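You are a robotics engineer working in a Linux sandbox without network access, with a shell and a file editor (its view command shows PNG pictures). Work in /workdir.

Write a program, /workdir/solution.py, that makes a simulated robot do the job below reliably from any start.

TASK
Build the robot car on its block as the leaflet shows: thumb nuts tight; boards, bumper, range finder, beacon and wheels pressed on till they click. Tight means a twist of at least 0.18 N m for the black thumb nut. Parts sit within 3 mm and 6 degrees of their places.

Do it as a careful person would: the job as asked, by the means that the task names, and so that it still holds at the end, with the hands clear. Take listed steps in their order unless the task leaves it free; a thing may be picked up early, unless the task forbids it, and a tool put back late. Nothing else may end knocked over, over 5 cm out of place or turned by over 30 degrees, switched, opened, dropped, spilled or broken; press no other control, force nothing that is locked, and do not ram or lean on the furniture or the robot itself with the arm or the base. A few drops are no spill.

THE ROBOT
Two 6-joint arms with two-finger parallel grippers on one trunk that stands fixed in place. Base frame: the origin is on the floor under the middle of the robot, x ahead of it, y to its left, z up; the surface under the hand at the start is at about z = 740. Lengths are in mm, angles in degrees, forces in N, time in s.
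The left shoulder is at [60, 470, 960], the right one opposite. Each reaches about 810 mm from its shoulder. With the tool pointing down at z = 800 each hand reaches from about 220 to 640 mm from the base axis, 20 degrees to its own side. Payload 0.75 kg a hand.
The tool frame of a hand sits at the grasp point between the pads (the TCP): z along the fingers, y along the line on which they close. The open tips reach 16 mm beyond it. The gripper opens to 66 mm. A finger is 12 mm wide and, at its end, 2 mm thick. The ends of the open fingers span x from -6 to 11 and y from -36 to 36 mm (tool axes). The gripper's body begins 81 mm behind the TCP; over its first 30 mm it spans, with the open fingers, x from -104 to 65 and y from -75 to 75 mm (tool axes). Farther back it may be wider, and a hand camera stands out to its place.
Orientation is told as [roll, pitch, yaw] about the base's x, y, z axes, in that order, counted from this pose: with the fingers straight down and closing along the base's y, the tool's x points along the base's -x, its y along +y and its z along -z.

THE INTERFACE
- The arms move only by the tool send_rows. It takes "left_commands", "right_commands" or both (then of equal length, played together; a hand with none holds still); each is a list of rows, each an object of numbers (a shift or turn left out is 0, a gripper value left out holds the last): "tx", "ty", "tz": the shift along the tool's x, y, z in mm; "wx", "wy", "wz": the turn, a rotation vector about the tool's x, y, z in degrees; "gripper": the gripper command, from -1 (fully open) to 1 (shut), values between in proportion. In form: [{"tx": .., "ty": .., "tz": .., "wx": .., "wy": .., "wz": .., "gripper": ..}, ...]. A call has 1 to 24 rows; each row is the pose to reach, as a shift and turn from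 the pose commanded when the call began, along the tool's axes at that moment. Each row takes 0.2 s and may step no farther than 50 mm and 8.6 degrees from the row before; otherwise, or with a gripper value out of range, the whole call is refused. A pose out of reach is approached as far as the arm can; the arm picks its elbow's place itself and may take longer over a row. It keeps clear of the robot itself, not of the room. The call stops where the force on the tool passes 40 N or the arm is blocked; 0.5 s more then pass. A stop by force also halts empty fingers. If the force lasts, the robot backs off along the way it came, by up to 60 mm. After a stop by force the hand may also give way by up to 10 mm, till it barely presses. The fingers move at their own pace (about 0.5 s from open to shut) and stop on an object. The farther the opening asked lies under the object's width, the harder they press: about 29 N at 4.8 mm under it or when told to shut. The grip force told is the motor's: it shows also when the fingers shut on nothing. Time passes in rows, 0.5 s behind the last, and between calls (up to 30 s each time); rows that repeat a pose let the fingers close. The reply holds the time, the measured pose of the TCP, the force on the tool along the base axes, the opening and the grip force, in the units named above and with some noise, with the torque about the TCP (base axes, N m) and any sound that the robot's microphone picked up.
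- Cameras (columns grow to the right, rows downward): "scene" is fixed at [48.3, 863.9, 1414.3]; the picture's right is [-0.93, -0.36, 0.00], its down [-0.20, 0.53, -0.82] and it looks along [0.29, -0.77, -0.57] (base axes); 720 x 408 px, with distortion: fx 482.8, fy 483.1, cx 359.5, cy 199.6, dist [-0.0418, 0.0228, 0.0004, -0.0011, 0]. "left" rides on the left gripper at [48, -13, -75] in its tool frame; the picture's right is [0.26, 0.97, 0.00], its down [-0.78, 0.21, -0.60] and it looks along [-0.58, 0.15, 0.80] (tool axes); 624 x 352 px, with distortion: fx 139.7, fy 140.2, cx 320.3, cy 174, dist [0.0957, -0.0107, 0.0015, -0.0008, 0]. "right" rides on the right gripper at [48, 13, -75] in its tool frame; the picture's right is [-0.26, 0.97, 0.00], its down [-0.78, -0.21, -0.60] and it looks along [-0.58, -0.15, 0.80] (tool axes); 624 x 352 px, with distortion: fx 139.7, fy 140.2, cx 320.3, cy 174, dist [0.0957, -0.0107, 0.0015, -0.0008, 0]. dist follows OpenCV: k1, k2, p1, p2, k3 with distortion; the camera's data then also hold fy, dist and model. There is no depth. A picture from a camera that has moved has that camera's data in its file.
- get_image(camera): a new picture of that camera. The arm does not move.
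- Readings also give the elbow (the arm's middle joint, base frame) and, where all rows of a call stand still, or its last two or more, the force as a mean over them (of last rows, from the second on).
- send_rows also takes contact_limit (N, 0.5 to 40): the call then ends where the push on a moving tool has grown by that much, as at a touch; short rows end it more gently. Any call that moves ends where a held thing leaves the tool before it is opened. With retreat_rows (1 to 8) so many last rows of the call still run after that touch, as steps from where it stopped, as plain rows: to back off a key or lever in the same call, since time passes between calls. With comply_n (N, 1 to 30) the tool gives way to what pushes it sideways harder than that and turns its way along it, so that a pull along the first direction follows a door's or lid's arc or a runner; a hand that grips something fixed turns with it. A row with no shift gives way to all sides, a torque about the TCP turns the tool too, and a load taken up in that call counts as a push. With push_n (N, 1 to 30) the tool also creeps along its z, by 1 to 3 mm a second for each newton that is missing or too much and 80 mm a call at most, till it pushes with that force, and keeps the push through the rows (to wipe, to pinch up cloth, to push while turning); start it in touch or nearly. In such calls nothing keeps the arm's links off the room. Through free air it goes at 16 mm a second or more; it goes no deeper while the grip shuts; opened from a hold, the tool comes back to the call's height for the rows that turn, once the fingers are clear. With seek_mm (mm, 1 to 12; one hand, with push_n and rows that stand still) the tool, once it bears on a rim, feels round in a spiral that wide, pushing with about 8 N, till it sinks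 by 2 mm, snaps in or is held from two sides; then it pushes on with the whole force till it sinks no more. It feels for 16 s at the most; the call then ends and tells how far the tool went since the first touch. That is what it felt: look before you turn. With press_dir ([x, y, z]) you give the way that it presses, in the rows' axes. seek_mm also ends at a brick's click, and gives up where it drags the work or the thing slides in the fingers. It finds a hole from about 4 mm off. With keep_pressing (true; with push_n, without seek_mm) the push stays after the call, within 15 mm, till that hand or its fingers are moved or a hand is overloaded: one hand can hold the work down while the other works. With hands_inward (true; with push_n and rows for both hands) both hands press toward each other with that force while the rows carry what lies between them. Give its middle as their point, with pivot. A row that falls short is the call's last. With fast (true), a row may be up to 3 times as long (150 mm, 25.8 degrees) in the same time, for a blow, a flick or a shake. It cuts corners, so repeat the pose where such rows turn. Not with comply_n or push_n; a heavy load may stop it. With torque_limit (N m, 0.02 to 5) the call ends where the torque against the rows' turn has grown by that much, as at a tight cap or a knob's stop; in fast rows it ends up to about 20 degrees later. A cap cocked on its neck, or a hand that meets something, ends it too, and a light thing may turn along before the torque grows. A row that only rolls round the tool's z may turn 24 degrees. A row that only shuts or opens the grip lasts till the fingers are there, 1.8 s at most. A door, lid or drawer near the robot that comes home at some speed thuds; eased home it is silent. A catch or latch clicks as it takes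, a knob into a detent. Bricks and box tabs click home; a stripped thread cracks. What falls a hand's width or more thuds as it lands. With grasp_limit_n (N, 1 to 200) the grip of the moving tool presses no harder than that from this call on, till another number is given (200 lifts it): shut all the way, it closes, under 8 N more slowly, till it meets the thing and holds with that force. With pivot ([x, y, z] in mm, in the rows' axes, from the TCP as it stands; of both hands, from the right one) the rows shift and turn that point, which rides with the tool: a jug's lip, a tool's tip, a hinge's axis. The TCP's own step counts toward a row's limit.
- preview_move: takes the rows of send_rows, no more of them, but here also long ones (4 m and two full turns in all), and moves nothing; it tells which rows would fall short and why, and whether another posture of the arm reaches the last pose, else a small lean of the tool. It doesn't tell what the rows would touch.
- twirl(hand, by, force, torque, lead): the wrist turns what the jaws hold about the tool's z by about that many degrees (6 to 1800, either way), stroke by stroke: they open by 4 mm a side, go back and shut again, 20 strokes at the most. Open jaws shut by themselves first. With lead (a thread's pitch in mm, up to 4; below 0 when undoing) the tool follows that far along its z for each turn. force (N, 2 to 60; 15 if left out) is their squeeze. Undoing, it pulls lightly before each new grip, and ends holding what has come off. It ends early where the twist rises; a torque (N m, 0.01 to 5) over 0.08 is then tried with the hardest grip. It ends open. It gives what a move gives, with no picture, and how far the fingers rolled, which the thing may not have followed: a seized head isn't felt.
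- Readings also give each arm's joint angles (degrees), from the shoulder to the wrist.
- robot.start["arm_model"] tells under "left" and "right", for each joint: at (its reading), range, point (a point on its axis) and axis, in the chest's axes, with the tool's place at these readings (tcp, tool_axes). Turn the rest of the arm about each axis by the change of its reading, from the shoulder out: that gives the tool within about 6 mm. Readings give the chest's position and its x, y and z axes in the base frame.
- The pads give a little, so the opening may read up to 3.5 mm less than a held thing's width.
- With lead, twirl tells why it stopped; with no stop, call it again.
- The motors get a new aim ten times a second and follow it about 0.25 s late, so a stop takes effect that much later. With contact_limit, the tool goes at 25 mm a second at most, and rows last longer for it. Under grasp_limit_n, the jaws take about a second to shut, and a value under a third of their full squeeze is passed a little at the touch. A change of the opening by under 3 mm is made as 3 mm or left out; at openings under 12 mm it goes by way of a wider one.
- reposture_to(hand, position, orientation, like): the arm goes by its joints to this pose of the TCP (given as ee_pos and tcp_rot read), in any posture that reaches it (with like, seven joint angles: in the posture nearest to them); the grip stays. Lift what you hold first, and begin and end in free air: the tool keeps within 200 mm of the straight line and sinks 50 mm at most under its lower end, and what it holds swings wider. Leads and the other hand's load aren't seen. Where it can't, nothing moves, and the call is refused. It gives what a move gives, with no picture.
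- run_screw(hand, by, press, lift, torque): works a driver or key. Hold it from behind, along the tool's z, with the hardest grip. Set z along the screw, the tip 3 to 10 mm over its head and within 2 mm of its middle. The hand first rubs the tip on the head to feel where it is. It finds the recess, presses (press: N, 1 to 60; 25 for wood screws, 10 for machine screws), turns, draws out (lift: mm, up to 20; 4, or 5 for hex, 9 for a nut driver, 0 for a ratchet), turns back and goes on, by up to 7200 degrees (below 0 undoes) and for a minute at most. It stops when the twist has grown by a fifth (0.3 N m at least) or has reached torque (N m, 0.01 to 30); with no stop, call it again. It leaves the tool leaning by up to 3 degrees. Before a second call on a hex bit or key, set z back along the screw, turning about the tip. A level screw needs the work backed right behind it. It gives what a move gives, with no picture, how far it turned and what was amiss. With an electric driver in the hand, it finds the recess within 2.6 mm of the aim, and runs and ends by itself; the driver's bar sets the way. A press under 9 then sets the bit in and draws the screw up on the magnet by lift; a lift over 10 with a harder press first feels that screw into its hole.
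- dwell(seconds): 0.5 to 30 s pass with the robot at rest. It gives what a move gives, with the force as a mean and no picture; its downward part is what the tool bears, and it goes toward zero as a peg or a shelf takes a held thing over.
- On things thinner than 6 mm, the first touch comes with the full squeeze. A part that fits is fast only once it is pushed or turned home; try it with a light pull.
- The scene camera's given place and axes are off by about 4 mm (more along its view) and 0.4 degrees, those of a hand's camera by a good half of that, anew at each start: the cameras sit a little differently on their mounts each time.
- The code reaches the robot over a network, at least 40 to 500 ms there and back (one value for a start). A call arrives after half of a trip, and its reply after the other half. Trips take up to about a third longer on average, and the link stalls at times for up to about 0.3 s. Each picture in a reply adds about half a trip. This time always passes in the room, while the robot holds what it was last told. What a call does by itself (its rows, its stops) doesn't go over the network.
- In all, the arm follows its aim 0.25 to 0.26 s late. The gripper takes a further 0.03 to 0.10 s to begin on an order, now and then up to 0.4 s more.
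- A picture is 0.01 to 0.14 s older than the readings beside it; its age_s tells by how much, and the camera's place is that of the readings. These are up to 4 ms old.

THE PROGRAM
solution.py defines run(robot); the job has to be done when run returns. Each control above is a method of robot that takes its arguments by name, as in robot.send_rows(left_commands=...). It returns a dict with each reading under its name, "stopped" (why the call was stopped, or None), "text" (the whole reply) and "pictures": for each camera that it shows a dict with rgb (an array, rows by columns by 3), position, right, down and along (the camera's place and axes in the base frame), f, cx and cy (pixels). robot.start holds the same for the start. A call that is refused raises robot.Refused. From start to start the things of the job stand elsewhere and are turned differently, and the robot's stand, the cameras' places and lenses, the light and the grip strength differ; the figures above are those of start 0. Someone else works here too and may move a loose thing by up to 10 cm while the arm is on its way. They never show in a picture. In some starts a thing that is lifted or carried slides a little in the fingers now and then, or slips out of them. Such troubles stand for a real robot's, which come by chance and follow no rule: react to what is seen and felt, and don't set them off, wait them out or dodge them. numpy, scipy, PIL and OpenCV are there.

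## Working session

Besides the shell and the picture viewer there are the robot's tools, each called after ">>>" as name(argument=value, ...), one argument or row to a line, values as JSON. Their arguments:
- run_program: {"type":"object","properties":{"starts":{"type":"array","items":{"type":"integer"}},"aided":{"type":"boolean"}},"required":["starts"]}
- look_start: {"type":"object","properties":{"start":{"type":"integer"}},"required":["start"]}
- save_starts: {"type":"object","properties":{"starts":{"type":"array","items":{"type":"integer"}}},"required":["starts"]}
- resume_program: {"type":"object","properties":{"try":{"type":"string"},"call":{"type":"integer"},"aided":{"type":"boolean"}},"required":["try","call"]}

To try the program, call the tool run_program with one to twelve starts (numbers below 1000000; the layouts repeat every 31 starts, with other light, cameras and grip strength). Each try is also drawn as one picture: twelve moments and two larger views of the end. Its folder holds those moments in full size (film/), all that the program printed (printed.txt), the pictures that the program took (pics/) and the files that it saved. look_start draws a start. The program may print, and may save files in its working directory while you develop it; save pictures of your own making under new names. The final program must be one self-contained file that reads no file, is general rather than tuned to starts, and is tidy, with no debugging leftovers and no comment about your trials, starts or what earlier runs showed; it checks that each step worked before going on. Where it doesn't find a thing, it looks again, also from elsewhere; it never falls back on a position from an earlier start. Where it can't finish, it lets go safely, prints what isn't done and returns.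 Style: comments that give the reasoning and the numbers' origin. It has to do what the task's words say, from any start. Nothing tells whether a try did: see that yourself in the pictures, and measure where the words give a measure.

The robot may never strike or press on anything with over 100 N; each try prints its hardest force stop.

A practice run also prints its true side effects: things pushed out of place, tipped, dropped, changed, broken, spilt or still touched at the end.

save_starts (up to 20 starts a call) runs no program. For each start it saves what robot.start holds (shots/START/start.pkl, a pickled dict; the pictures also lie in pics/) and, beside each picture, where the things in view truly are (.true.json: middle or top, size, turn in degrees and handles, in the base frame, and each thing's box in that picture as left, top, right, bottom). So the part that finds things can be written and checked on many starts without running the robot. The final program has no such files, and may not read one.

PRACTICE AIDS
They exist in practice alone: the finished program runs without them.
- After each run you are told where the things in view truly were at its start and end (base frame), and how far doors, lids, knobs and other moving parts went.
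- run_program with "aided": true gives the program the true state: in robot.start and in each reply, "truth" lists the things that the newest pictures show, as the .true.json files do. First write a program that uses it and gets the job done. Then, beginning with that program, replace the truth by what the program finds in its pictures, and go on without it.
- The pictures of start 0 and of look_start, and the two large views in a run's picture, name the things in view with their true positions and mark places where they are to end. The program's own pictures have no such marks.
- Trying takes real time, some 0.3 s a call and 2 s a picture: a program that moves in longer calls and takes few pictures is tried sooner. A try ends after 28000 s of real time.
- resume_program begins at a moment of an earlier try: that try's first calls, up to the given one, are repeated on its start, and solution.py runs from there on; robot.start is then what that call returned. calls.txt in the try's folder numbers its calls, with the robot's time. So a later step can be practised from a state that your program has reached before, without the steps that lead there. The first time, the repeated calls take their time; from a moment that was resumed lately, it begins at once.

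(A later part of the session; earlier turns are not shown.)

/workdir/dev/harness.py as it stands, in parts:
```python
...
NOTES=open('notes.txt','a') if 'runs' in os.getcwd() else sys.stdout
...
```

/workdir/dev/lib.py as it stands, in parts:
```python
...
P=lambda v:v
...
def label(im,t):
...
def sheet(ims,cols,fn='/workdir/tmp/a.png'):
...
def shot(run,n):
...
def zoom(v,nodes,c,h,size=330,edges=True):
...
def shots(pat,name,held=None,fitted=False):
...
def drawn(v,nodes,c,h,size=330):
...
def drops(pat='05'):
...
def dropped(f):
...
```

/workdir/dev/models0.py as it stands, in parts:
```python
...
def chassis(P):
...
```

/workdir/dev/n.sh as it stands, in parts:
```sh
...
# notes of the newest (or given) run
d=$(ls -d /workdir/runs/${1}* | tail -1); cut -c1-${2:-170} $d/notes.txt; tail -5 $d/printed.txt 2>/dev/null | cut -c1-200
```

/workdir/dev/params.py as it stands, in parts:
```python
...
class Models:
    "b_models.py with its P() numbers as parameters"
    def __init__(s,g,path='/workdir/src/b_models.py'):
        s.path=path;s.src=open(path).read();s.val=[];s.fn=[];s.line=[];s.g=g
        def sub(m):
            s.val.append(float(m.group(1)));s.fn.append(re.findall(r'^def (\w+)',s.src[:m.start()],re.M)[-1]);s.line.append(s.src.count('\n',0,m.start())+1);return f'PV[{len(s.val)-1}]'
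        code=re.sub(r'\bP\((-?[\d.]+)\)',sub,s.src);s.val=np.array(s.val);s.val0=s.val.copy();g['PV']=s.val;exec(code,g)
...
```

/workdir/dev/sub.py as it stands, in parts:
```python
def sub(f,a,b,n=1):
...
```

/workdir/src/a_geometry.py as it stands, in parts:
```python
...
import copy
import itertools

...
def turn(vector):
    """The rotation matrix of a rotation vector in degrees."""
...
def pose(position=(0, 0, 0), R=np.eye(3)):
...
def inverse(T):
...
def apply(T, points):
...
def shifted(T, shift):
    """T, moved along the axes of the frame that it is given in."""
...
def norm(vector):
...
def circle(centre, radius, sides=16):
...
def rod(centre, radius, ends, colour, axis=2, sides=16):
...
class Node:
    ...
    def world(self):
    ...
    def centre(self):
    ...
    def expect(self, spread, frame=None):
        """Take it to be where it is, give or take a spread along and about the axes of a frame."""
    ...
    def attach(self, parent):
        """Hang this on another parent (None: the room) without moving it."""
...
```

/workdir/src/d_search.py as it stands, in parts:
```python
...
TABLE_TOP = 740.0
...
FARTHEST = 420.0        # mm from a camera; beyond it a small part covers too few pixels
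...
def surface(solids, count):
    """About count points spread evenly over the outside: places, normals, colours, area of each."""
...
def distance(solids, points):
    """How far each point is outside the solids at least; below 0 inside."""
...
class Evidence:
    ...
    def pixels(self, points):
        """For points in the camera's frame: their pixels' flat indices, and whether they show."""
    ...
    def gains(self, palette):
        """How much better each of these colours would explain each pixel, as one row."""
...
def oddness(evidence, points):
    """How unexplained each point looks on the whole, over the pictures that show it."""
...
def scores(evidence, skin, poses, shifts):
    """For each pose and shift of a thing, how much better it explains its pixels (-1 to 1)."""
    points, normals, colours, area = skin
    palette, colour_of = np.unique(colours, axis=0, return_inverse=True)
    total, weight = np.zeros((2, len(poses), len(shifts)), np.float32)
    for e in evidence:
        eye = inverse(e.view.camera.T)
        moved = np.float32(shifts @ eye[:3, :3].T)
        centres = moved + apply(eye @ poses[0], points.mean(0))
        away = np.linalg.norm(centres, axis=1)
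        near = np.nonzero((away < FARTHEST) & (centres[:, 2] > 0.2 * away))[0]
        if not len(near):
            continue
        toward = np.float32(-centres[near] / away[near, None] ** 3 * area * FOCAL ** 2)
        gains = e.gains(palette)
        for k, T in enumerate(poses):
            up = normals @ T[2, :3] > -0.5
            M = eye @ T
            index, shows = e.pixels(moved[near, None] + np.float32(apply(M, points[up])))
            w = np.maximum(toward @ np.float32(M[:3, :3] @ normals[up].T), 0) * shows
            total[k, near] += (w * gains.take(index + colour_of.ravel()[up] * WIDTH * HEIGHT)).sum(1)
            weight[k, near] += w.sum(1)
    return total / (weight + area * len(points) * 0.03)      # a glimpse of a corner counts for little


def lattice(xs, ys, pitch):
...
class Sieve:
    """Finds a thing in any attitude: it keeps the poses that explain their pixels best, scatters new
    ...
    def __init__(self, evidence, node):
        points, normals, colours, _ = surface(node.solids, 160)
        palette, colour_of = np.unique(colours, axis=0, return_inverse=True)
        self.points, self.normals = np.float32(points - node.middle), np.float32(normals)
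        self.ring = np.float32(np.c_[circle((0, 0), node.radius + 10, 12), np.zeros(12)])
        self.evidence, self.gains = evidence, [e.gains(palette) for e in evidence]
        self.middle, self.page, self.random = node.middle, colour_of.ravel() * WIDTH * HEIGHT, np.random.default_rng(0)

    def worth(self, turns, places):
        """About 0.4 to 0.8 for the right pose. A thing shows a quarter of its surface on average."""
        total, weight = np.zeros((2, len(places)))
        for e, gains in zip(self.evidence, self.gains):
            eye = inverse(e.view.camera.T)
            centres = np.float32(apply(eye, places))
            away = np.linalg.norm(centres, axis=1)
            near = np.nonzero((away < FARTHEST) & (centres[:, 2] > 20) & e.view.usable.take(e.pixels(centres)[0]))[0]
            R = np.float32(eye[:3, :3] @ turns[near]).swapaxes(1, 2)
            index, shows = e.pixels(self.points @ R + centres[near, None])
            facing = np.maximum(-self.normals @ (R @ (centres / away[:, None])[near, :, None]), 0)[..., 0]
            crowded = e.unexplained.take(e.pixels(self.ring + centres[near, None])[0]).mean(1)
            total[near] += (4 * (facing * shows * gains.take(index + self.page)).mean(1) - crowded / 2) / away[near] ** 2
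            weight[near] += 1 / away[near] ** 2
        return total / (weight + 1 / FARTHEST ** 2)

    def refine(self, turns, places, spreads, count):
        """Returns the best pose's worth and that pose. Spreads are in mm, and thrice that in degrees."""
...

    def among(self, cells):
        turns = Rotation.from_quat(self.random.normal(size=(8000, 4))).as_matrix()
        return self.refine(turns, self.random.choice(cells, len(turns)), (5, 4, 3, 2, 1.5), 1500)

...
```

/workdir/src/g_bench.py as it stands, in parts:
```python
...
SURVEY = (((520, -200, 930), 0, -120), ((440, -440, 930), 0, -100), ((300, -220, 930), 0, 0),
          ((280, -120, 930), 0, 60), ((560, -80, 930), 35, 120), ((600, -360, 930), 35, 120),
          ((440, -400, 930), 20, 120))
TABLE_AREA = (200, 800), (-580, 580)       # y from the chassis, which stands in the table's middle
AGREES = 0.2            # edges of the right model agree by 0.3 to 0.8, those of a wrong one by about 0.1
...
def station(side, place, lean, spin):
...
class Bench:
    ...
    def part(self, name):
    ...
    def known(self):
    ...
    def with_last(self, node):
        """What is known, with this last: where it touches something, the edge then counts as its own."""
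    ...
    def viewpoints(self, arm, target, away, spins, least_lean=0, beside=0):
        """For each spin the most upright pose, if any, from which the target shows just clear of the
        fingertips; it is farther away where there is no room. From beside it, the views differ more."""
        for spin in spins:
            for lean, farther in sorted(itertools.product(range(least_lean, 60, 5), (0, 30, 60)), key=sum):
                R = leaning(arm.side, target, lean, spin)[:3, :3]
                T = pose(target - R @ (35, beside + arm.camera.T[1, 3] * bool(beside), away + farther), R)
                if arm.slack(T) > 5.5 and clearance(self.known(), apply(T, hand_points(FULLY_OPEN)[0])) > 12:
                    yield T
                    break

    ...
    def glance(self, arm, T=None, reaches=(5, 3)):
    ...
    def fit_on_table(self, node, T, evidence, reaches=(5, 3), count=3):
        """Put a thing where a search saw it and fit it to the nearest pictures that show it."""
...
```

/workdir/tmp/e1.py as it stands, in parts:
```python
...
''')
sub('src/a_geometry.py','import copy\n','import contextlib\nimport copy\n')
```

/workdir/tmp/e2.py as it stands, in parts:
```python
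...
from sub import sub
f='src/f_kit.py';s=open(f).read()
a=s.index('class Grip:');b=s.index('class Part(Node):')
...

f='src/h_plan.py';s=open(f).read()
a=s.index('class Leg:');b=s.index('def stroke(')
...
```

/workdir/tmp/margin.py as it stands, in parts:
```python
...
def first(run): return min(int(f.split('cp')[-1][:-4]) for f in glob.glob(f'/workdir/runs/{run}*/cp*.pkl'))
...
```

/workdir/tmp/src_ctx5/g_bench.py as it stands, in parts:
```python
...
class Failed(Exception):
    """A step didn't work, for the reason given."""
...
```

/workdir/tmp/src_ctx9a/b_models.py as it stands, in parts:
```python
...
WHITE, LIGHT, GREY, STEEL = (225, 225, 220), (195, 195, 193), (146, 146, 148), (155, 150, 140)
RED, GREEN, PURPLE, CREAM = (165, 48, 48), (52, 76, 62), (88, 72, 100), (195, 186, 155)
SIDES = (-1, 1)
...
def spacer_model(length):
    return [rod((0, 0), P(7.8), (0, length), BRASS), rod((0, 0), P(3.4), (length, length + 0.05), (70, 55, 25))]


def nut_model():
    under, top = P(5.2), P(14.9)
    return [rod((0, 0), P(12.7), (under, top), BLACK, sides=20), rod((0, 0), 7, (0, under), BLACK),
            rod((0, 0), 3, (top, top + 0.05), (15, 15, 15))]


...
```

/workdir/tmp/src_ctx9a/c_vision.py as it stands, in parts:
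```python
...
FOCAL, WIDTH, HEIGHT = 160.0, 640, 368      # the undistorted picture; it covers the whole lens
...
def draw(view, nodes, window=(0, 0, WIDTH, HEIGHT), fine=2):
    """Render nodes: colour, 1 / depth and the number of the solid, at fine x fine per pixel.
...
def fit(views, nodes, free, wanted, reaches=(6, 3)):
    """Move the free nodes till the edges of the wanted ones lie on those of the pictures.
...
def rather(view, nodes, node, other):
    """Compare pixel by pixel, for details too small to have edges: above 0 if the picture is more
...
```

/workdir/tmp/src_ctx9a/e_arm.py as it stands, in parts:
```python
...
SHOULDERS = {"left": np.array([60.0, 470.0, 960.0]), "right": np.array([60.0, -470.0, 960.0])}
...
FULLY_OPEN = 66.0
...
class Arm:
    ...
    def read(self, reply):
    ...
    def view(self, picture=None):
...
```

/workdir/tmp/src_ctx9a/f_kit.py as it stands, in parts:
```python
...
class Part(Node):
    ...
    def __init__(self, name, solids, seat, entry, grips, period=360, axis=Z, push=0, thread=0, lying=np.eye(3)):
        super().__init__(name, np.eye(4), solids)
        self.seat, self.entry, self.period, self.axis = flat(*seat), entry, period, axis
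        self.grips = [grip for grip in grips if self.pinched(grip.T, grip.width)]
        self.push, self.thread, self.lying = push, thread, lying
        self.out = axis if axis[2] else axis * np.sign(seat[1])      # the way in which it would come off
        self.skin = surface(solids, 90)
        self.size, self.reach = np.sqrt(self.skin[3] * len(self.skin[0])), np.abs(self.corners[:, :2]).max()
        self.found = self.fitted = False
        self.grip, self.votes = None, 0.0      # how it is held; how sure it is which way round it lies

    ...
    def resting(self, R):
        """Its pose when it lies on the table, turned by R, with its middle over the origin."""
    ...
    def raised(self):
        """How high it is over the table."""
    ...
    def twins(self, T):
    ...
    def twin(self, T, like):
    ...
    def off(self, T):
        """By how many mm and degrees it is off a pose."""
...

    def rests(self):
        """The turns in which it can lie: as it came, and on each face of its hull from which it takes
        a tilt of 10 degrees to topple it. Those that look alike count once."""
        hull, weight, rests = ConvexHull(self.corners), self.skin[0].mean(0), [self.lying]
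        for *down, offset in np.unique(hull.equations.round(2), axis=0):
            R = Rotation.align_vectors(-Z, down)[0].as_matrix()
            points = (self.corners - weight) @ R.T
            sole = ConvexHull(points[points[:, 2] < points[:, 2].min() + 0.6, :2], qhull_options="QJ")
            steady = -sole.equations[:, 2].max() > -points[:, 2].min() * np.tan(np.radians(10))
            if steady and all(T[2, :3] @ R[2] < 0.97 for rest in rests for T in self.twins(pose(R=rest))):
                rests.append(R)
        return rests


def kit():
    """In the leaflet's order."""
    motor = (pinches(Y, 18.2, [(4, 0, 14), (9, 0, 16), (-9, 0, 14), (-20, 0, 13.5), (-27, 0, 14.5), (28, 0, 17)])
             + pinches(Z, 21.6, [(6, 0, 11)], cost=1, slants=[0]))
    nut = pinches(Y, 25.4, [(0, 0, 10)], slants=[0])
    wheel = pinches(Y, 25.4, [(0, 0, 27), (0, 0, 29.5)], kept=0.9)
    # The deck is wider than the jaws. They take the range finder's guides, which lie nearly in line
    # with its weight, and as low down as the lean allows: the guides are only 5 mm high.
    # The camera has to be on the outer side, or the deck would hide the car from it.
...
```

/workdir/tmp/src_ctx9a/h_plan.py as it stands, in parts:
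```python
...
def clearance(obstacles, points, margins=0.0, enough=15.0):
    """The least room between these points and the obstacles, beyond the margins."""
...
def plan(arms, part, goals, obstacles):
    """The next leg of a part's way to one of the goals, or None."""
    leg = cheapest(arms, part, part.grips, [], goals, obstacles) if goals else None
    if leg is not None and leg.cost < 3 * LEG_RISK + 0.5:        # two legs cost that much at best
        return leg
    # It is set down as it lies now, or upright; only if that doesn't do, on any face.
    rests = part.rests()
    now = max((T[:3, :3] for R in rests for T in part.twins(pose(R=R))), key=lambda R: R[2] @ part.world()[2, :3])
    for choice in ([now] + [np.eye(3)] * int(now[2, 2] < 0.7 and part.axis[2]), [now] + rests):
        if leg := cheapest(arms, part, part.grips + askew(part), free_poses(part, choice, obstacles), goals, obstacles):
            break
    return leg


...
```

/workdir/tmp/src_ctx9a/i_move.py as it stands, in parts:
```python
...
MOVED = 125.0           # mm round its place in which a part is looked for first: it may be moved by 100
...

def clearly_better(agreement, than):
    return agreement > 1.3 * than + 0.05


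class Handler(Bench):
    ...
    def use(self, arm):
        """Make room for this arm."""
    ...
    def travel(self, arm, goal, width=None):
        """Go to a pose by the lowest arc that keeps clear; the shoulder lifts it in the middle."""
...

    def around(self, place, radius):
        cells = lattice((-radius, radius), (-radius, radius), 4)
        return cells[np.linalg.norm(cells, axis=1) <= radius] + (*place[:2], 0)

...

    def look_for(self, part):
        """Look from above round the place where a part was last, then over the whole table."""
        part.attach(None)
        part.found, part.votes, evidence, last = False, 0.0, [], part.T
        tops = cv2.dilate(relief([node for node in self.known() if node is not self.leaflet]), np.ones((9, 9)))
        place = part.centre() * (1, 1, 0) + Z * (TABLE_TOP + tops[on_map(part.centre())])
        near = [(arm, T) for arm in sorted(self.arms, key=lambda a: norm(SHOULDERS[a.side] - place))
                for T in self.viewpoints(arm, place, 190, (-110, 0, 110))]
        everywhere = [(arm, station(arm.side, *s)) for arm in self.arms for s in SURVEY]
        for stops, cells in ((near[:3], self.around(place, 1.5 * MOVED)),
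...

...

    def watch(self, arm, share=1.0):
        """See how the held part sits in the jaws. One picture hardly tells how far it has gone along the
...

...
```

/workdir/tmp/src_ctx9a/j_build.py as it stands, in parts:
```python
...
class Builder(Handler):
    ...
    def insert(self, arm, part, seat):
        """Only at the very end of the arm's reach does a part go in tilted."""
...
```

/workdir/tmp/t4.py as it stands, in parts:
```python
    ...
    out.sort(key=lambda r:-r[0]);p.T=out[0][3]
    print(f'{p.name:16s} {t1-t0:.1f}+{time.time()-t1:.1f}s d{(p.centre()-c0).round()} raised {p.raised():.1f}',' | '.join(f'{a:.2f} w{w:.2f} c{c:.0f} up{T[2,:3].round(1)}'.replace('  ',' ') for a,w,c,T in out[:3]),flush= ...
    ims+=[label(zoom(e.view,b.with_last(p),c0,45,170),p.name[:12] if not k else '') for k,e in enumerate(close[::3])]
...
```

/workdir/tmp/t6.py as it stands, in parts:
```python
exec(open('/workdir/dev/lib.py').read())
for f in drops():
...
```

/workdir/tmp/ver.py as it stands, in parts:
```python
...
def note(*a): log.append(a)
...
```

```bash
cd /workdir && python - <<'E'
import sys;sys.path.insert(0,'dev')
from sub import sub
s=open('src/d_search.py').read();s=s[:s.index('    def among(self, cells):')]
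s+='''    def leads(self, cells):
        """The best poses in up to eight different spots among these cells, the best first."""
        turns, leads = Rotation.from_quat(self.random.normal(size=(12000, 4))).as_matrix(), []
        places = self.random.choice(cells, len(turns))
        worth = self.worth(turns, places)
        while len(leads) < 8 and worth.max() > 0:
            near = np.linalg.norm(places - places[worth.argmax()], axis=1) < 25
            leads.append(self.refine(turns[near], places[near], (5, 4, 3, 2, 1.5), 1200))
            worth[near] = 0
        return [T for _, T in sorted(leads, key=lambda lead: -lead[0])]

    def near(self, T):
        return self.refine(T[None, :3, :3], apply(T, [self.middle]), (2, 1.5, 1), 300)
'''
open('src/d_search.py','w').write(s)

sub('src/g_bench.py','''(35, beside + arm.camera.T[1, 3] * bool(beside), away + farther)''','''(35, -np.sign(arm.camera.T[1, 3]) * beside, away + farther)''')
s=open('src/i_move.py').read()
a=s.index('    def look_for(self, part):');b=s.index('    def watch(self')
s=s[:a]+'''    def glances(self, stops):
        evidence = []
        for arm, T in stops:
            self.use(arm)
            self.travel(arm, T, FULLY_OPEN)
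            evidence.append(self.glance(arm))
        return evidence

    def round_about(self, place, away, spins):
        """Views of a place from several sides, by the nearer arm as far as it can."""
        return [(arm, T) for arm in sorted(self.arms, key=lambda a: norm(SHOULDERS[a.side] - place))
                for T in self.viewpoints(arm, place, away, spins, beside=60)][:len(spins)]

    def leads(self, part, evidence, spots):
        """Poses over these spots of the table, on it or on something, where something unknown shows."""
        spots = spots[(spots[:, 0] > TABLE_AREA[0][0])]
        cells = np.vstack([spots + Z * (TABLE_TOP + z) for z in range(6, 140, 6)])
        cells = cells[oddness(evidence, cells) > 0.6]
        room = np.min([distance(node.solids, apply(inverse(node.world()), cells))
                       for node in self.known() if node is not self.leaflet], 0)
        cells = cells[(room > 2) & (room < part.radius)]
        return Sieve(evidence, part).leads(cells) if len(cells) else []

    def look_for(self, part):
        """Look round the place where a part was last, then over the whole table, and closely at
        what may be the part."""
        part.attach(None)
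        part.found, part.votes, evidence, last, tried = False, 0.0, [], part.T, []
        place = part.centre() * (1, 1, 0) + Z * (TABLE_TOP + 20)
        for stops, spots in ((self.round_about(place, 170, (-120, 0, 120)), self.around(place, 1.5 * MOVED, 6)),
                             ([(arm, station(arm.side, *s)) for arm in self.arms for s in SURVEY],
                              lattice(*TABLE_AREA, 6) + Y * self.chassis.T[1, 3])):
            evidence += self.glances(stops)
            most = len(tried) + 3
            for T in self.leads(part, evidence, spots):
                lead = apply(T, part.middle)
                if len(tried) < most and all(norm(lead - other) > 30 for other in tried):
                    tried.append(lead)
                    if self.examine(part, lead, last):
                        return
        part.T = last
        raise Failed(f"the {part.name} can't be found")

    def examine(self, part, place, last):
        """Look at a place from four sides. Returns whether the part is there, and leaves it as it lies.
        Turned over, it may look much the same; then it is rather taken to have its old side up."""
        close = self.glances(self.round_about(place, 20 + part.radius, (-135, -45, 45, 135)))
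        views, sieve, best = [e.view for e in close], Sieve(close, part), (0, 0, last)
        for lead in self.leads(part, close, self.around(place, 25, 4))[:1]:
            variants = [sieve.near(lead @ G) for G in part.overturns()]
            for worth, part.T in sorted(variants, key=lambda variant: -variant[0])[:8]:
                part.expect((4, 4, 4, 8, 8, 8), pose(part.centre()))
                agreement = fit(views, self.with_last(part), [part], [part], (8, 5, 3))[part][0]
                note("examine", part.name, worth, agreement, part.centre().round(), part.T[2, :3].round(1)) if agreement > 0.1 else None
                if agreement > AGREES / 2 and worth + agreement > SHOWS:
                    best = max(best, (worth + agreement + 0.06 * part.T[2, :3] @ last[2, :3], 0, part.T), key=lambda b: b[0])
        part.T, part.found = best[2], best[0] > 0
        if part.found:
            if part.axis[1] and spokes(part, close) @ part.out < 0:
                part.T = part.T @ pose(R=turn(X * 180))
            if abs(part.raised()) < 4 and (R := part.nearest_rest(8)) is not None:
                self.fit_on_table(part, shifted(part.resting(R), part.centre() * (1, 1, 0)), close, count=4)
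            note("lies", part.name, part.centre().round(), part.T[2, :3].round(2), part.raised())
        return part.found

'''+s[b:]
s=s.replace('''    def around(self, place, radius):
        cells = lattice((-radius, radius), (-radius, radius), 4)''','''    def around(self, place, radius, pitch=4):
        cells = lattice((-radius, radius), (-radius, radius), pitch)''')
s=s.replace('''def clearly_better(''','''SHOWS = 0.55            # worth and agreement together: 0.6 to 1.5 for the part itself


def spokes(wheel, evidence):
    """The way that a wheel's spokes face, in its own axes. On that side a ring round the hub is light
    and dark five times: that makes up a third or more of its changes, and under a sixth on the other."""
    vote = 0.0
    for e in evidence:
        eye = apply(inverse(wheel.T), e.view.camera.T[:3, 3])
        face = Y * np.sign(eye[1]) * 11
        ring = apply(wheel.T, np.insert(circle((0, 0), 15, 40), 1, 0, axis=1) + face)
        index, shows = e.pixels(apply(inverse(e.view.camera.T), ring))
        power = np.abs(np.fft.rfft(e.view.image.sum(2).take(index))) ** 2
        squarely = (eye - face) @ face / 11 / norm(eye - face)
        vote += face[1] * shows.all() * max(squarely - 0.2, 0) * (power[5] / (power[2:12].sum() + 1) - 0.25)
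    note("spokes", vote)
    return Y * vote


def clearly_better(''')
open('src/i_move.py','w').write(s)
E
```

```text
(no output)
```

```bash
cd /workdir && python - <<'E'
import sys;sys.path.insert(0,'dev')
from sub import sub
s=open('src/f_kit.py').read()
a=s.index('    def rests(self):');b=s.index('def kit():')
s=s[:a]+'''    def unlike_turns(self, turns, known, differ):
        """Add to the known turns those that differ from all their twins."""
        for R in turns:
            if all(differ(R, twin[:3, :3]) for other in known for twin in self.twins(pose(R=other))):
                known.append(R)
        return known

    def overturns(self):
        """The quarter and half turns about its middle after which it isn't the same."""
        turns = self.unlike_turns(Rotation.create_group("O").as_matrix(), [], lambda a, b: np.abs(a - b).max() > 0.3)
        return [pose(self.middle, R) @ pose(-self.middle) for R in turns]

    @functools.cached_property
    def rests(self):
        """The turns in which it can lie: as it came, and on the faces of its hull from which it takes
        a tilt of 4 degrees to topple it, the steadiest first."""
        weight, faces = surface(self.solids, 1500)[0].mean(0), []
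        for *down, _ in np.unique(ConvexHull(self.corners).equations.round(2), axis=0):
            R = Rotation.align_vectors(-Z, down)[0].as_matrix()
            points = (self.corners - weight) @ R.T
            sole = ConvexHull(points[points[:, 2] < points[:, 2].min() + 0.6, :2], qhull_options="QJ")
            faces.append((np.degrees(np.arctan(sole.equations[:, 2].max() / points[:, 2].min())), R))
        steady = [R for tilt, R in sorted(faces, key=lambda face: -face[0]) if tilt > 4]
        return self.unlike_turns(steady, [self.lying], lambda a, b: a[2] @ b[2] < 0.97)

    def nearest_rest(self):
        """Its turn if it lay on the nearest of these faces, and how many degrees that is off."""
        R = self.world()[:3, :3]
        up = max((T[2, :3] for rest in self.rests for T in self.twins(pose(R=rest))), key=lambda up: up @ R[2])
        tilt = Rotation.align_vectors(Z, R @ up)[0]
        return tilt.as_matrix() @ R, np.degrees(tilt.magnitude())


'''+s[b:]
open('src/f_kit.py','w').write(s)
sub('src/a_geometry.py','import itertools','import functools\nimport itertools')
sub('src/h_plan.py','''    rests = part.rests()
    now = max((T[:3, :3] for R in rests for T in part.twins(pose(R=R))), key=lambda R: R[2] @ part.world()[2, :3])
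''','''    now = part.nearest_rest()[0]
''')
sub('src/h_plan.py','[now] + rests)','[now] + part.rests)')
sub('src/i_move.py','''            if abs(part.raised()) < 4 and (R := part.nearest_rest(8)) is not None:
''','''            R, tilt = part.nearest_rest()
            if abs(part.raised()) < 4 and tilt < 8:
''')
sub('src/i_move.py','''                    best = max(best, (worth + agreement + 0.06 * part.T[2, :3] @ last[2, :3], 0, part.T), key=lambda b: b[0])
        part.T, part.found = best[2], best[0] > 0''','''                    likely = part.T[2, :3] @ (0.06 * last[2, :3] + 0.02 * Z)
                    best = max(best, (worth + agreement + likely, part.T), key=lambda b: b[0])
        part.T, part.found = best[1], best[0] > 0''')
sub('src/i_move.py','(0, 0, last)','(0, last)')
sub('src/b_models.py','rod((0, 0), P(3.4), (length, length + 0.05), (70, 55, 25))]','rod((0, 0), P(3.4), (-0.05, length + 0.05), (70, 55, 25))]')
sub('src/b_models.py','rod((0, 0), 3, (top, top + 0.05), (15, 15, 15))]','rod((0, 0), 3, (-0.05, top + 0.05), (15, 15, 15))]')
E
cat > tmp/t8.py <<'E'
exec(open('/workdir/dev/lib.py').read())
for p in kit()[::1]:
    if 'right' in p.name or 'rear' in p.name: continue
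    print(p.name,len(p.overturns()),[str(R[2].round(2)).replace(' ',',').replace(',,',',') for R in p.rests])
for f in drops():
    b,p,far,close,D=dropped(f);c0=np.array(D['truth']['centre'])+(-8,5,0);t0=time.time();p.parent=None
    L=[round(norm(apply(T,p.middle)-c0)) for T in b.leads(p,far,b.around(apply(D['last'],p.middle),190,6))]
    b.glances=lambda s:close;b.round_about=lambda *a:0;NOTES=open('/dev/null','w');ok=b.examine(p,c0+(6,6,6),D['last']);NOTES=sys.stdout
    print(f'{p.name:16s} {time.time()-t0:.1f}s',L,ok,(p.centre()-c0).round(),p.T[2,:3].round(2),f'{p.raised():.1f}',(p.T[:3,:3]@p.out).round(1) if p.axis[1] else '',flush=True)
E
python tmp/t8.py
```

```text
left motor 24 ['[0.,0.,1.]', '[-0.,0.,-1.]', '[-1.,0.,0.]', '[0.08,0.94,0.33]', '[0.09,1.,,0.,]', '[,0.08,0.94,-0.34]', '[,0.24,-0.97,0.,]', '[-0.82,-0.57,0.,]', '[1.,0.,0.]']
cell pack 12 ['[0.,0.,1.]', '[-0.,0.,-1.]', '[-1.,0.,0.]', '[0.,1.,0.]']
motor clamp 12 ['[0.,0.,1.]', '[-0.,0.,-1.]', '[,0.83,0.,,-0.55]', '[-1.,0.,0.]']
bumper 24 ['[0.,0.,1.]', '[-1.,0.,0.]', '[-0.,0.,-1.]', '[1.,0.,0.]', '[-0.,-1.,0.]', '[0.,1.,0.]']
driver board 24 ['[0.,0.,1.]', '[,1.,,0.,,-0.02]', '[-0.44,0.,,-0.9,]', '[-1.,,0.,,-0.09]', '[-0.,,-0.84,-0.54]', '[,0.11,0.91,-0.39]']
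long spacer 6 ['[0.,0.,1.]', '[-0.,0.,-1.]', '[0.,1.,0.]']
short spacer 6 ['[0.,0.,1.]', '[-0.,,-0.01,-1.,]', '[0.38,0.92,0.,]']
deck 24 ['[0.,0.,1.]', '[-1.,,0.,,-0.08]']
front nut 6 ['[0.,0.,1.]', '[-0.,0.,-1.]', '[-0.,-1.,0.]', '[-0.4,-0.55,0.73]']
controller board 24 ['[0.,0.,1.]', '[-0.,,-0.05,-1.,]']
breadboard 24 ['[0.,0.,1.]', '[-0.,0.,-1.]', '[-1.,0.,0.]', '[-0.,-1.,0.]', '[1.,0.,0.]']
battery 12 ['[0.,0.,1.]', '[-1.,0.,0.]', '[0.,1.,0.]', '[-0.,0.,-1.]']
beacon 6 ['[1.,0.,0.]', '[0.,0.,1.]']
range finder 24 ['[1.,0.,0.]', '[-1.,0.,0.]', '[0.,0.,1.]', '[,0.09,0.,,-1.,]']
left wheel 6 ['[0.,0.,1.]', '[0.,1.,0.]', '[-0.,-1.,0.]']
right wheel      2.9s [4, 5, 5, 187, 188, 186, 178, 178] False [-0.  1. 41.] [0.97 0.01 0.23] 41.1 [-0.1 -1.  -0. ]
left wheel       3.7s [8, 5, 11, 19, 12, 4, 189, 188] True [ 2.  0. -0.] [ 0.74 -0.    0.67] 0.2 [-0.  1. -0.]
battery          3.3s [13, 6, 9, 118, 122, 117, 127, 128] False [43. 22. 92.] [0.02 0.01 1.  ] 119.9 
controller board 3.5s [2, 2, 2, 3, 4, 194, 184] True [-2.  1. -0.] [0. 0. 1.] -0.5 
rear nut         2.4s [177, 183, 1, 143, 172, 184, 151, 186] True [-2.  0.  0.] [0.02 0.06 1.  ] 43.3 
front nut        2.3s [2, 173, 233, 221, 216, 233, 95, 114] True [-2.  0. -5.] [-0.   -0.02  1.  ] -5.5 
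short spacer     1.9s [2] True [-2.  1.  0.] [-0. -0.  1.] -0.4 
long spacer      3.0s [2, 1, 1, 60, 61, 68, 172, 106] True [-1.  0.  1.] [-0. -1.  0.] -0.1 
driver board     4.7s [6, 5, 7, 5, 157, 158, 173, 189] True [-1.  0. -0.] [-0. -0.  1.] 0.2 
bumper           3.6s [3, 5, 1, 2, 138, 140, 141, 143] True [-2.  1. -6.] [-0.03 -0.    1.  ] -6.3 
cell pack        4.4s [6, 2, 4, 3, 7, 5, 53, 122] True [-2. -0.  0.] [-1.  0. -0.] -0.1 
right motor      3.1s [173, 172, 126, 171, 172, 173, 2, 4] False [ -2.  -3. 102.] [0.11 0.1  0.99] 151.4 
left motor       3.5s [99, 105, 102, 104, 8, 4, 146, 145] True [-2.  1. -1.] [0. 0. 1.] -0.4 
right wheel      2.9s [11, 8, 9, 148, 146, 217, 126, 124] True [ 5. -1. -0.] [-0.  1.  0.] 0.1 [ 0. -0. -1.]
left wheel       3.6s [7, 8, 7, 9, 8, 9] True [ 4. -1. -0.] [ 0.41  0.   -0.91] -0.0 [-0.  1.  0.]
```

```bash
cd /workdir && python - <<'E'
import sys;sys.path.insert(0,'dev')
from sub import sub
sub('src/d_search.py','''            worth[near] = 0
''','''            worth[near | (np.linalg.norm(places - apply(leads[-1][1], self.middle), axis=1) < self.radius)] = 0
''')
sub('src/d_search.py','''        self.middle, self.page, self.random = node.middle, colour_of.ravel() * WIDTH * HEIGHT, np.random.default_rng(0)
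''','''        self.middle, self.radius, self.page = node.middle, node.radius, colour_of.ravel() * WIDTH * HEIGHT
        self.random = np.random.default_rng(0)
''')
sub('src/i_move.py','''                    likely = part.T[2, :3] @ (0.06 * last[2, :3] + 0.02 * Z)
''','''                    gap = clearance(self.known(), apply(part.T, np.vstack([part.corners, part.skin[0]])))
                    likely = part.T[2, :3] @ (0.04 * last[2, :3] + 0.01 * Z) - 0.04 * np.clip(abs(gap) - 1.5, 0, 6)
''')
E
cat > tmp/t8.py <<'E'
exec(open('/workdir/dev/lib.py').read())
for k,f in enumerate(drops()):
    if len(sys.argv)>1 and str(k) not in sys.argv: continue
    b,p,far,close,D=dropped(f);c0=np.array(D['truth']['centre'])+(-8,5,0);t0=time.time();p.parent=None
    L=[round(norm(apply(T,p.middle)-c0)) for T in b.leads(p,far,b.around(apply(D['last'],p.middle),190,6))]
    b.glances=lambda s:close;b.round_about=lambda *a:0;NOTES=open('/dev/null','w') if len(sys.argv)<2 else sys.stdout;ok=b.examine(p,c0+(6,6,6),D['last']);NOTES=sys.stdout
    print(k,f'{p.name:16s} {time.time()-t0:.1f}s',L,ok,(p.centre()-c0).round(),p.T[2,:3].round(2),f'{p.raised():.1f}',(p.T[:3,:3]@p.out).round(1) if p.axis[1] else '',flush=True)
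E
python tmp/t8.py 0 2 5 9 11
```

```text
examine right wheel 0.34 0.15 [ 587. -224.  759.] [-0.4 -0.1  0.9]
examine right wheel 0.27 0.15 [ 587. -225.  759.] [0.5 0.1 0.8]
0 right wheel      2.2s [5, 187, 182, 172, 156, 148] False [-0.  1. 41.] [0.97 0.01 0.23] 41.1 [-0.1 -1.  -0. ]
examine battery 0.35 0.11 [531. -40. 790.] [-1.  -0.2 -0.2]
examine battery 0.35 0.16 [532. -40. 790.] [ 1.  -0.3  0. ]
examine battery 0.31 0.11 [530. -39. 795.] [ 0.4 -0.9 -0. ]
2 battery          2.4s [13, 9, 118, 117, 117, 121, 127] False [43. 22. 92.] [0.02 0.01 1.  ] 119.9 
examine front nut 0.85 0.66 [ 354. -294.  747.] [-0. -0. -1.]
examine front nut 0.81 0.60 [ 354. -295.  742.] [-0. -0.  1.]
examine front nut 0.71 0.33 [ 353. -291.  746.] [ 0.9 -0.  -0.4]
examine front nut 0.71 0.29 [ 351. -297.  746.] [ 0.1 -0.9 -0.4]
examine front nut 0.69 0.33 [ 358. -293.  743.] [ 0.1 -1.  -0. ]
examine front nut 0.69 0.29 [ 356. -298.  744.] [-1.   0.1  0.1]
lies front nut [ 354. -295.  747.] [-0. -0. -1.] -0.18
5 front nut        2.1s [2, 173, 233, 221, 216, 233, 95, 114] True [-2.  0.  0.] [-0. -0. -1.] -0.2 
examine bumper 0.79 0.66 [320. 277. 750.] [-0.  0. -1.]
examine bumper 0.76 0.57 [320. 277. 744.] [-0. -0.  1.]
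examine bumper 0.70 0.18 [319. 275. 748.] [1.  0.  0.3]
examine bumper 0.70 0.27 [320. 278. 745.] [ 1.  0. -0.]
examine bumper 0.68 0.11 [320. 276. 744.] [0.3 0.  1. ]
examine bumper 0.67 0.18 [318. 274. 750.] [ 0.  0. -1.]
examine bumper 0.50 0.16 [319. 275. 745.] [-0.9  0.1 -0.5]
examine bumper 0.46 0.14 [322. 281. 743.] [-0.9 -0.1  0.3]
lies bumper [320. 277. 750.] [-0.  0. -1.] 0.25
9 bumper           2.5s [2, 140, 141, 141, 145, 209, 140, 147] True [-2.  1.  0.] [-0.  0. -1.] 0.2 
examine right motor 0.36 0.15 [571. -76. 801.] [ 0.   0.3 -1. ]
examine right motor 0.34 0.18 [571. -82. 802.] [ 0.  -0.1  1. ]
examine right motor 0.34 0.11 [571. -79. 800.] [0.1 0.7 0.7]
11 right motor      2.5s [124, 173, 175, 4, 148, 173, 215, 160] False [ -2.  -3. 102.] [0.11 0.1  0.99] 151.4 
```

```bash
cd /workdir && python - <<'E'
s=open('src/d_search.py').read()
a=s.index('            near = np.nonzero((away < FARTHEST) & (centres[:, 2] > 20) & e.view');b=s.index('        return total / (weight + 1 / FARTHEST')
s=s[:a]+'''            near = np.nonzero((away < FARTHEST) & (centres[:, 2] > 0.2 * away))[0]
            R, centres, away = np.float32(eye[:3, :3] @ turns[near]).swapaxes(1, 2), centres[near, None], away[near]
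            (index, shows), (ring, ring_shows) = e.pixels(self.points @ R + centres), e.pixels(self.ring + centres)
            facing = np.maximum(-((self.normals @ R) @ centres.swapaxes(1, 2))[..., 0] / away[:, None], 0)
            gain = 4 * (facing * shows * gains.take(index + self.page)).mean(1)
            total[near] += (gain - (ring_shows * e.unexplained.take(ring)).mean(1) / 2) / away ** 2
            weight[near] += e.view.usable.take(index).mean(1) / away ** 2
'''+s[b:]
open('src/d_search.py','w').write(s)
E
python tmp/t8.py;python tmp/t8.py 2 11
```

```text
0 right wheel      3.7s [3, 7, 197, 196, 171, 166, 159] True [-2.  0.  0.] [0.21 0.   0.98] 0.8 [-0. -1. -0.]
1 left wheel       3.1s [8, 9, 4, 4, 198, 199] True [ 2.  0. -0.] [ 0.21 -0.   -0.98] 0.2 [-0.  1. -0.]
2 battery          3.5s [9, 6, 117, 118, 120, 125, 180, 132] True [-2. -2. -2.] [-0.96 -0.27 -0.01] 38.7 
3 controller board 3.7s [4, 170, 196, 104, 179] True [-2.  1. -0.] [0. 0. 1.] -0.4 
4 rear nut         3.0s [195, 195, 6, 7, 146, 204, 202, 204] True [-2.  1.  0.] [-0.01  0.    1.  ] 43.9 
5 front nut        2.8s [1, 175, 234, 241, 115, 224, 220, 144] True [-2.  1.  0.] [ 0.  0. -1.] -0.2 
6 short spacer     1.8s [2] True [-2.  1.  0.] [-0. -0.  1.] -0.4 
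7 long spacer      3.2s [5, 4, 17, 78, 55, 103, 102, 173] True [-1.  0.  1.] [-0.21 -0.98  0.  ] -0.2 
8 driver board     4.0s [5, 208, 154, 177, 169, 191, 193, 182] True [-1.  0. -0.] [-0. -0.  1.] 0.2 
9 bumper           3.4s [5, 8, 141, 153, 190, 148, 165, 151] True [-2.  1.  0.] [-0.  0. -1.] 0.2 
10 cell pack        3.8s [3, 8, 17, 3, 17, 16, 49, 122] True [-2. -0.  0.] [-1.  0. -0.] -0.1 
11 right motor      4.5s [181, 189, 188, 8, 146, 141, 158, 170] True [-2.  8.  0.] [ 0.05  0.01 -1.  ] 51.3 
12 left motor       3.6s [120, 121, 9, 108, 147, 20, 142, 149] True [-2.  1. -1.] [0. 0. 1.] -0.3 
13 right wheel      3.7s [7, 139, 143, 145, 116, 118, 166, 227] True [ 5. -1. -0.] [0. 1. 0.] 0.1 [ 0. -0. -1.]
14 left wheel       3.0s [7, 11, 16] True [ 4. -1. -0.] [0. 0. 1.] 0.2 [-0.  1.  0.]
examine battery 0.45 0.16 [531. -40. 790.] [-1.  -0.3 -0. ]
examine battery 0.44 0.16 [532. -40. 790.] [ 1.  -0.3  0. ]
examine battery 0.39 0.10 [532. -43. 785.] [ 0.2 -1.  -0.2]
examine battery 0.37 0.14 [535. -42. 784.] [0.2 1.  0.1]
lies battery [531. -40. 790.] [-0.96 -0.27 -0.01] 38.72
2 battery          3.9s [9, 6, 117, 118, 120, 125, 180, 132] True [-2. -2. -2.] [-0.96 -0.27 -0.01] 38.7 
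examine right motor 0.53 0.24 [571. -74. 802.] [ 0.  0. -1.]
examine right motor 0.53 0.13 [571. -81. 802.] [ 0.  -0.2  1. ]
lies right motor [571. -74. 802.] [ 0.05  0.01 -1.  ] 51.30
11 right motor      4.2s [181, 189, 188, 8, 146, 141, 158, 170] True [-2.  8.  0.] [ 0.05  0.01 -1.  ] 51.3 
```

```bash
cd /workdir && cat > tmp/t9.py <<'E'
exec(open('/workdir/dev/lib.py').read())
def med(v,nodes,p):
    col,near,num,own=draw(v,nodes,fine=1);m=np.isin(num,[i for i,(n,s) in enumerate(own) if n is p and s is p.solids[0]])&v.usable
    m=cv2.erode(m.astype(np.uint8),np.ones((3,3)))>0
    return (np.median(v.image[m]/col[m],0)*p.solids[0].colour).round(),m.sum()
b,p,far,close,D=dropped(drops()[2]);p.parent=None;b.glances=lambda s:close;b.round_about=lambda *a:0;b.examine(p,np.array([531,-40,790.]),D['last'])
for e in close: print(med(e.view,b.with_last(p),p))
for run,n in shots('04[89]','battery')[::9]:
    b,a,v,p=shot(run,n);print(run,n,*med(v,b.with_last(p)+a.fingers,p),bool(a.held))
E
python tmp/t9.py
```

```text
examine battery 0.44 0.10 [533. -39. 790.] [ 1.  -0.2  0.1]
examine battery 0.29 0.11 [535. -43. 782.] [ 0.  -0.5 -0.9]
(array([nan, nan, nan], dtype=float32), np.int64(0))
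(array([323., 313., 315.], dtype=float32), np.int64(1992))
(array([nan, nan, nan], dtype=float32), np.int64(0))
(array([nan, nan, nan], dtype=float32), np.int64(0))
048_start0 627 [79. 67. 86.] 615 False
048_start0 698 [40. 27. 39.] 1016 True
048_start9 659 [71. 66. 75.] 758 False
049_start10 735 [121. 111. 129.] 393 True
049_start12 802 [122. 113. 138.] 968 False
049_start12 833 [55. 30. 50.] 997 False
numpy/_core/fromnumeric.py:3860: RuntimeWarning: Mean of empty slice.
  return _methods._mean(a, axis=axis, dtype=dtype,
numpy/_core/_methods.py:136: RuntimeWarning: invalid value encountered in divide
  ret = um.true_divide(
```

```bash
cd /workdir && cat > tmp/t9.py <<'E'
exec(open('/workdir/dev/lib.py').read())
b,p,far,close,D=dropped(drops()[2]);p.parent=None;b.glances=lambda s:close;b.round_about=lambda *a:0;b.examine(p,np.array([539,-32,798.]),D['last'])
c=p.centre();ims=[]
for e in close: ims.append(zoom(e.view,b.with_last(p),c,40,200))
for e in close[:1]: ims.append(drawn(e.view,b.with_last(p),c,40,200))
for run,n in shots('04[89]','battery')[::5][:10]:
    b,a,v,p=shot(run,n);ims.append(label(zoom(v,[],p.centre(),40,200,False),run[4:]))
sheet(ims,5)
E
python tmp/t9.py
```

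```text
examine battery 0.45 0.16 [531. -40. 790.] [-1.  -0.3 -0. ]
examine battery 0.44 0.16 [532. -40. 790.] [ 1.  -0.3  0. ]
examine battery 0.39 0.10 [532. -43. 785.] [ 0.2 -1.  -0.2]
examine battery 0.37 0.14 [535. -42. 784.] [0.2 1.  0.1]
lies battery [531. -40. 790.] [-0.96 -0.27 -0.01] 38.72
```

View /workdir/tmp/a.png

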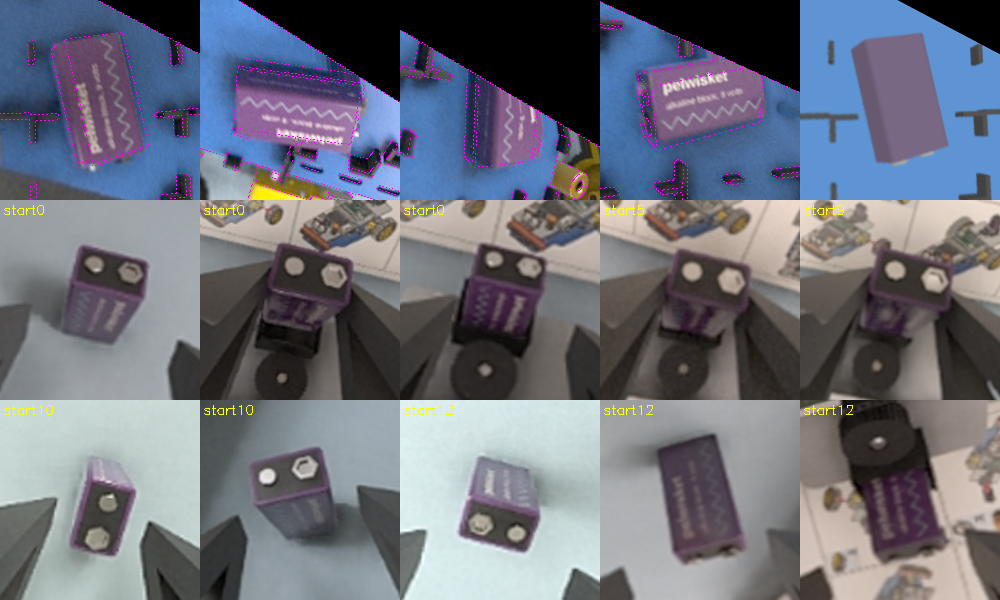

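```bash
cd /workdir && cat > tmp/t9.py <<'E'
exec(open('/workdir/dev/lib.py').read())
G={'battery':pose(Z*46.1,turn(X*180)),'motor':pose(Z*21.6,turn(X*180))}
for name in G:
    o=[]
    for run,n in shots('04[789]',name,held=False):
        b,a,v,p=shot(run,n)
        if p.parent is not None or not p.found: continue
        o.append(rather(v,b.with_last(p)+a.fingers,p,p.T@G[name])/1e4)
    print(name,len(o),np.sort(o).round()[:14],np.median(o))
for k in (2,11,12):
    b,p,far,close,D=dropped(drops()[k]);p.parent=None;b.glances=lambda s:close;b.round_about=lambda *a:0;b.examine(p,np.array(D['truth']['centre'])+(-2,11,6),D['last'])
    print([round(rather(e.view,b.with_last(p),p,p.T@G[p.name.split()[-1]])/1e4) for e in close])
E
python tmp/t9.py | grep -v ^examine
```

```text
Still running in the background as job /tmp/bash_jobs.1000/22907e3c0b33 (pid 10837).
```

```bash
cat /tmp/bash_jobs.1000/22907e3c0b33/stdout /tmp/bash_jobs.1000/22907e3c0b33/stderr
```

```text
battery 27 [-87. -65. -35. -24.  17. 140. 160. 180. 208. 241. 248. 250. 260. 284.] 284.186775
motor 107 [-14. -14. -13. -11. -10.  -8.  -5.  -4.  -4.  -0.   1.   2.   3.   5.] 66.904825
lies battery [531. -40. 790.] [-0.96 -0.27 -0.01] 38.72
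[6, -18, 0, -147]
lies right motor [571. -74. 802.] [ 0.05  0.01 -1.  ] 51.30
[-231, -549, -350, -161]
lies left motor [521.  45. 750.] [0. 0. 1.] -0.34
[111, 178, 166, 76]
```

```bash
cd /workdir && python - <<'E'
import sys;sys.path.insert(0,'dev')
from sub import sub
sub('src/f_kit.py','''        return [pose(self.middle, R) @ pose(-self.middle) for R in turns]''','''        return [pose(self.weight, R) @ pose(-self.weight) for R in turns]''')
sub('src/f_kit.py','about its middle after which','about its weight after which')
sub('src/f_kit.py','''        weight, faces = surface(self.solids, 1500)[0].mean(0), []
''','''        faces = []
''')
sub('src/f_kit.py','(self.corners - weight) @ R.T','(self.corners - self.weight) @ R.T')
sub('src/f_kit.py','''        self.skin = surface(solids, 90)
''','''        self.skin, self.weight = surface(solids, 90), surface(solids, 1500)[0].mean(0)
''')
sub('src/d_search.py','(2, 1.5, 1), 300)','(3, 2, 1.5, 1), 300)')
sub('src/b_models.py','(88, 72, 100)','(96, 66, 106)')
E
python tmp/t8.py 2 10 11 12 4
```

```text
examine battery 0.76 0.13 [530. -40. 791.] [ 1.  -0.1 -0.2]
examine battery 0.75 0.13 [532. -39. 791.] [-1.   0.1  0.1]
examine battery 0.68 0.11 [530. -37. 794.] [-0.5  0.8 -0.4]
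examine battery 0.61 0.10 [531. -38. 796.] [-0.5 -0.8 -0.4]
examine battery 0.60 0.12 [533. -40. 791.] [ 1.  -0.3 -0.2]
lies battery [532. -39. 791.] [-0.99  0.06  0.15] 37.85
2 battery          3.5s [8, 8, 120, 119, 117, 132, 125, 180] True [-1. -1. -1.] [-0.99  0.06  0.15] 37.9 
examine rear nut 0.63 0.20 [559. -61. 795.] [-0.2  0.  -1. ]
examine rear nut 0.60 0.31 [558. -60. 791.] [ 0. -0.  1.]
examine rear nut 0.59 0.32 [558. -60. 791.] [-0. -0.  1.]
examine rear nut 0.58 0.20 [560. -59. 792.] [-0.5 -0.2  0.8]
examine rear nut 0.58 0.18 [558. -60. 794.] [ 0.7 -0.3 -0.7]
examine rear nut 0.49 0.15 [558. -57. 795.] [ 0.2 -0.8 -0.6]
lies rear nut [558. -60. 791.] [ 0.   -0.03  1.  ] 43.72
4 rear nut         2.8s [195, 195, 6, 7, 146, 204, 202, 204] True [-2.  0.  0.] [ 0.   -0.03  1.  ] 43.7 
examine cell pack 0.53 0.38 [566.  74. 755.] [-1. -0. -0.]
examine cell pack 0.52 0.33 [565.  74. 755.] [ 1.  -0.   0.1]
examine cell pack 0.45 0.20 [564.  73. 758.] [ 0.5 -0.1 -0.9]
examine cell pack 0.43 0.38 [566.  74. 756.] [-0.  0.  1.]
examine cell pack 0.40 0.10 [567.  75. 754.] [-0.6  0.6 -0.5]
lies cell pack [565.  74. 755.] [-1.  0. -0.] -0.12
10 cell pack        3.1s [3, 8, 17, 3, 17, 16, 49, 122] True [-2. -0.  0.] [-1.  0. -0.] -0.1 
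examine right motor 0.53 0.19 [571. -75. 802.] [ 0.1  0.1 -1. ]
examine right motor 0.53 0.14 [571. -82. 804.] [ 0.1 -0.3  1. ]
lies right motor [571. -82. 804.] [ 0.08 -0.27  0.96] 49.91
11 right motor      3.7s [181, 189, 188, 8, 146, 141, 158, 170] True [-2. -0.  2.] [ 0.08 -0.27  0.96] 49.9 
examine left motor 0.54 0.23 [522.  39. 751.] [ 0.  -0.2 -1. ]
examine left motor 0.52 0.15 [522.  38. 753.] [-0.   0.8 -0.6]
examine left motor 0.49 0.16 [521.  42. 747.] [-0.  -0.8  0.6]
examine left motor 0.48 0.20 [521.  46. 752.] [-0.   0.3  0.9]
lies left motor [522.  39. 751.] [ 0.04 -0.17 -0.99] -0.65
12 left motor       2.7s [120, 121, 9, 108, 147, 20, 142, 149] True [-1. -5. -0.] [ 0.04 -0.17 -0.99] -0.6 
```

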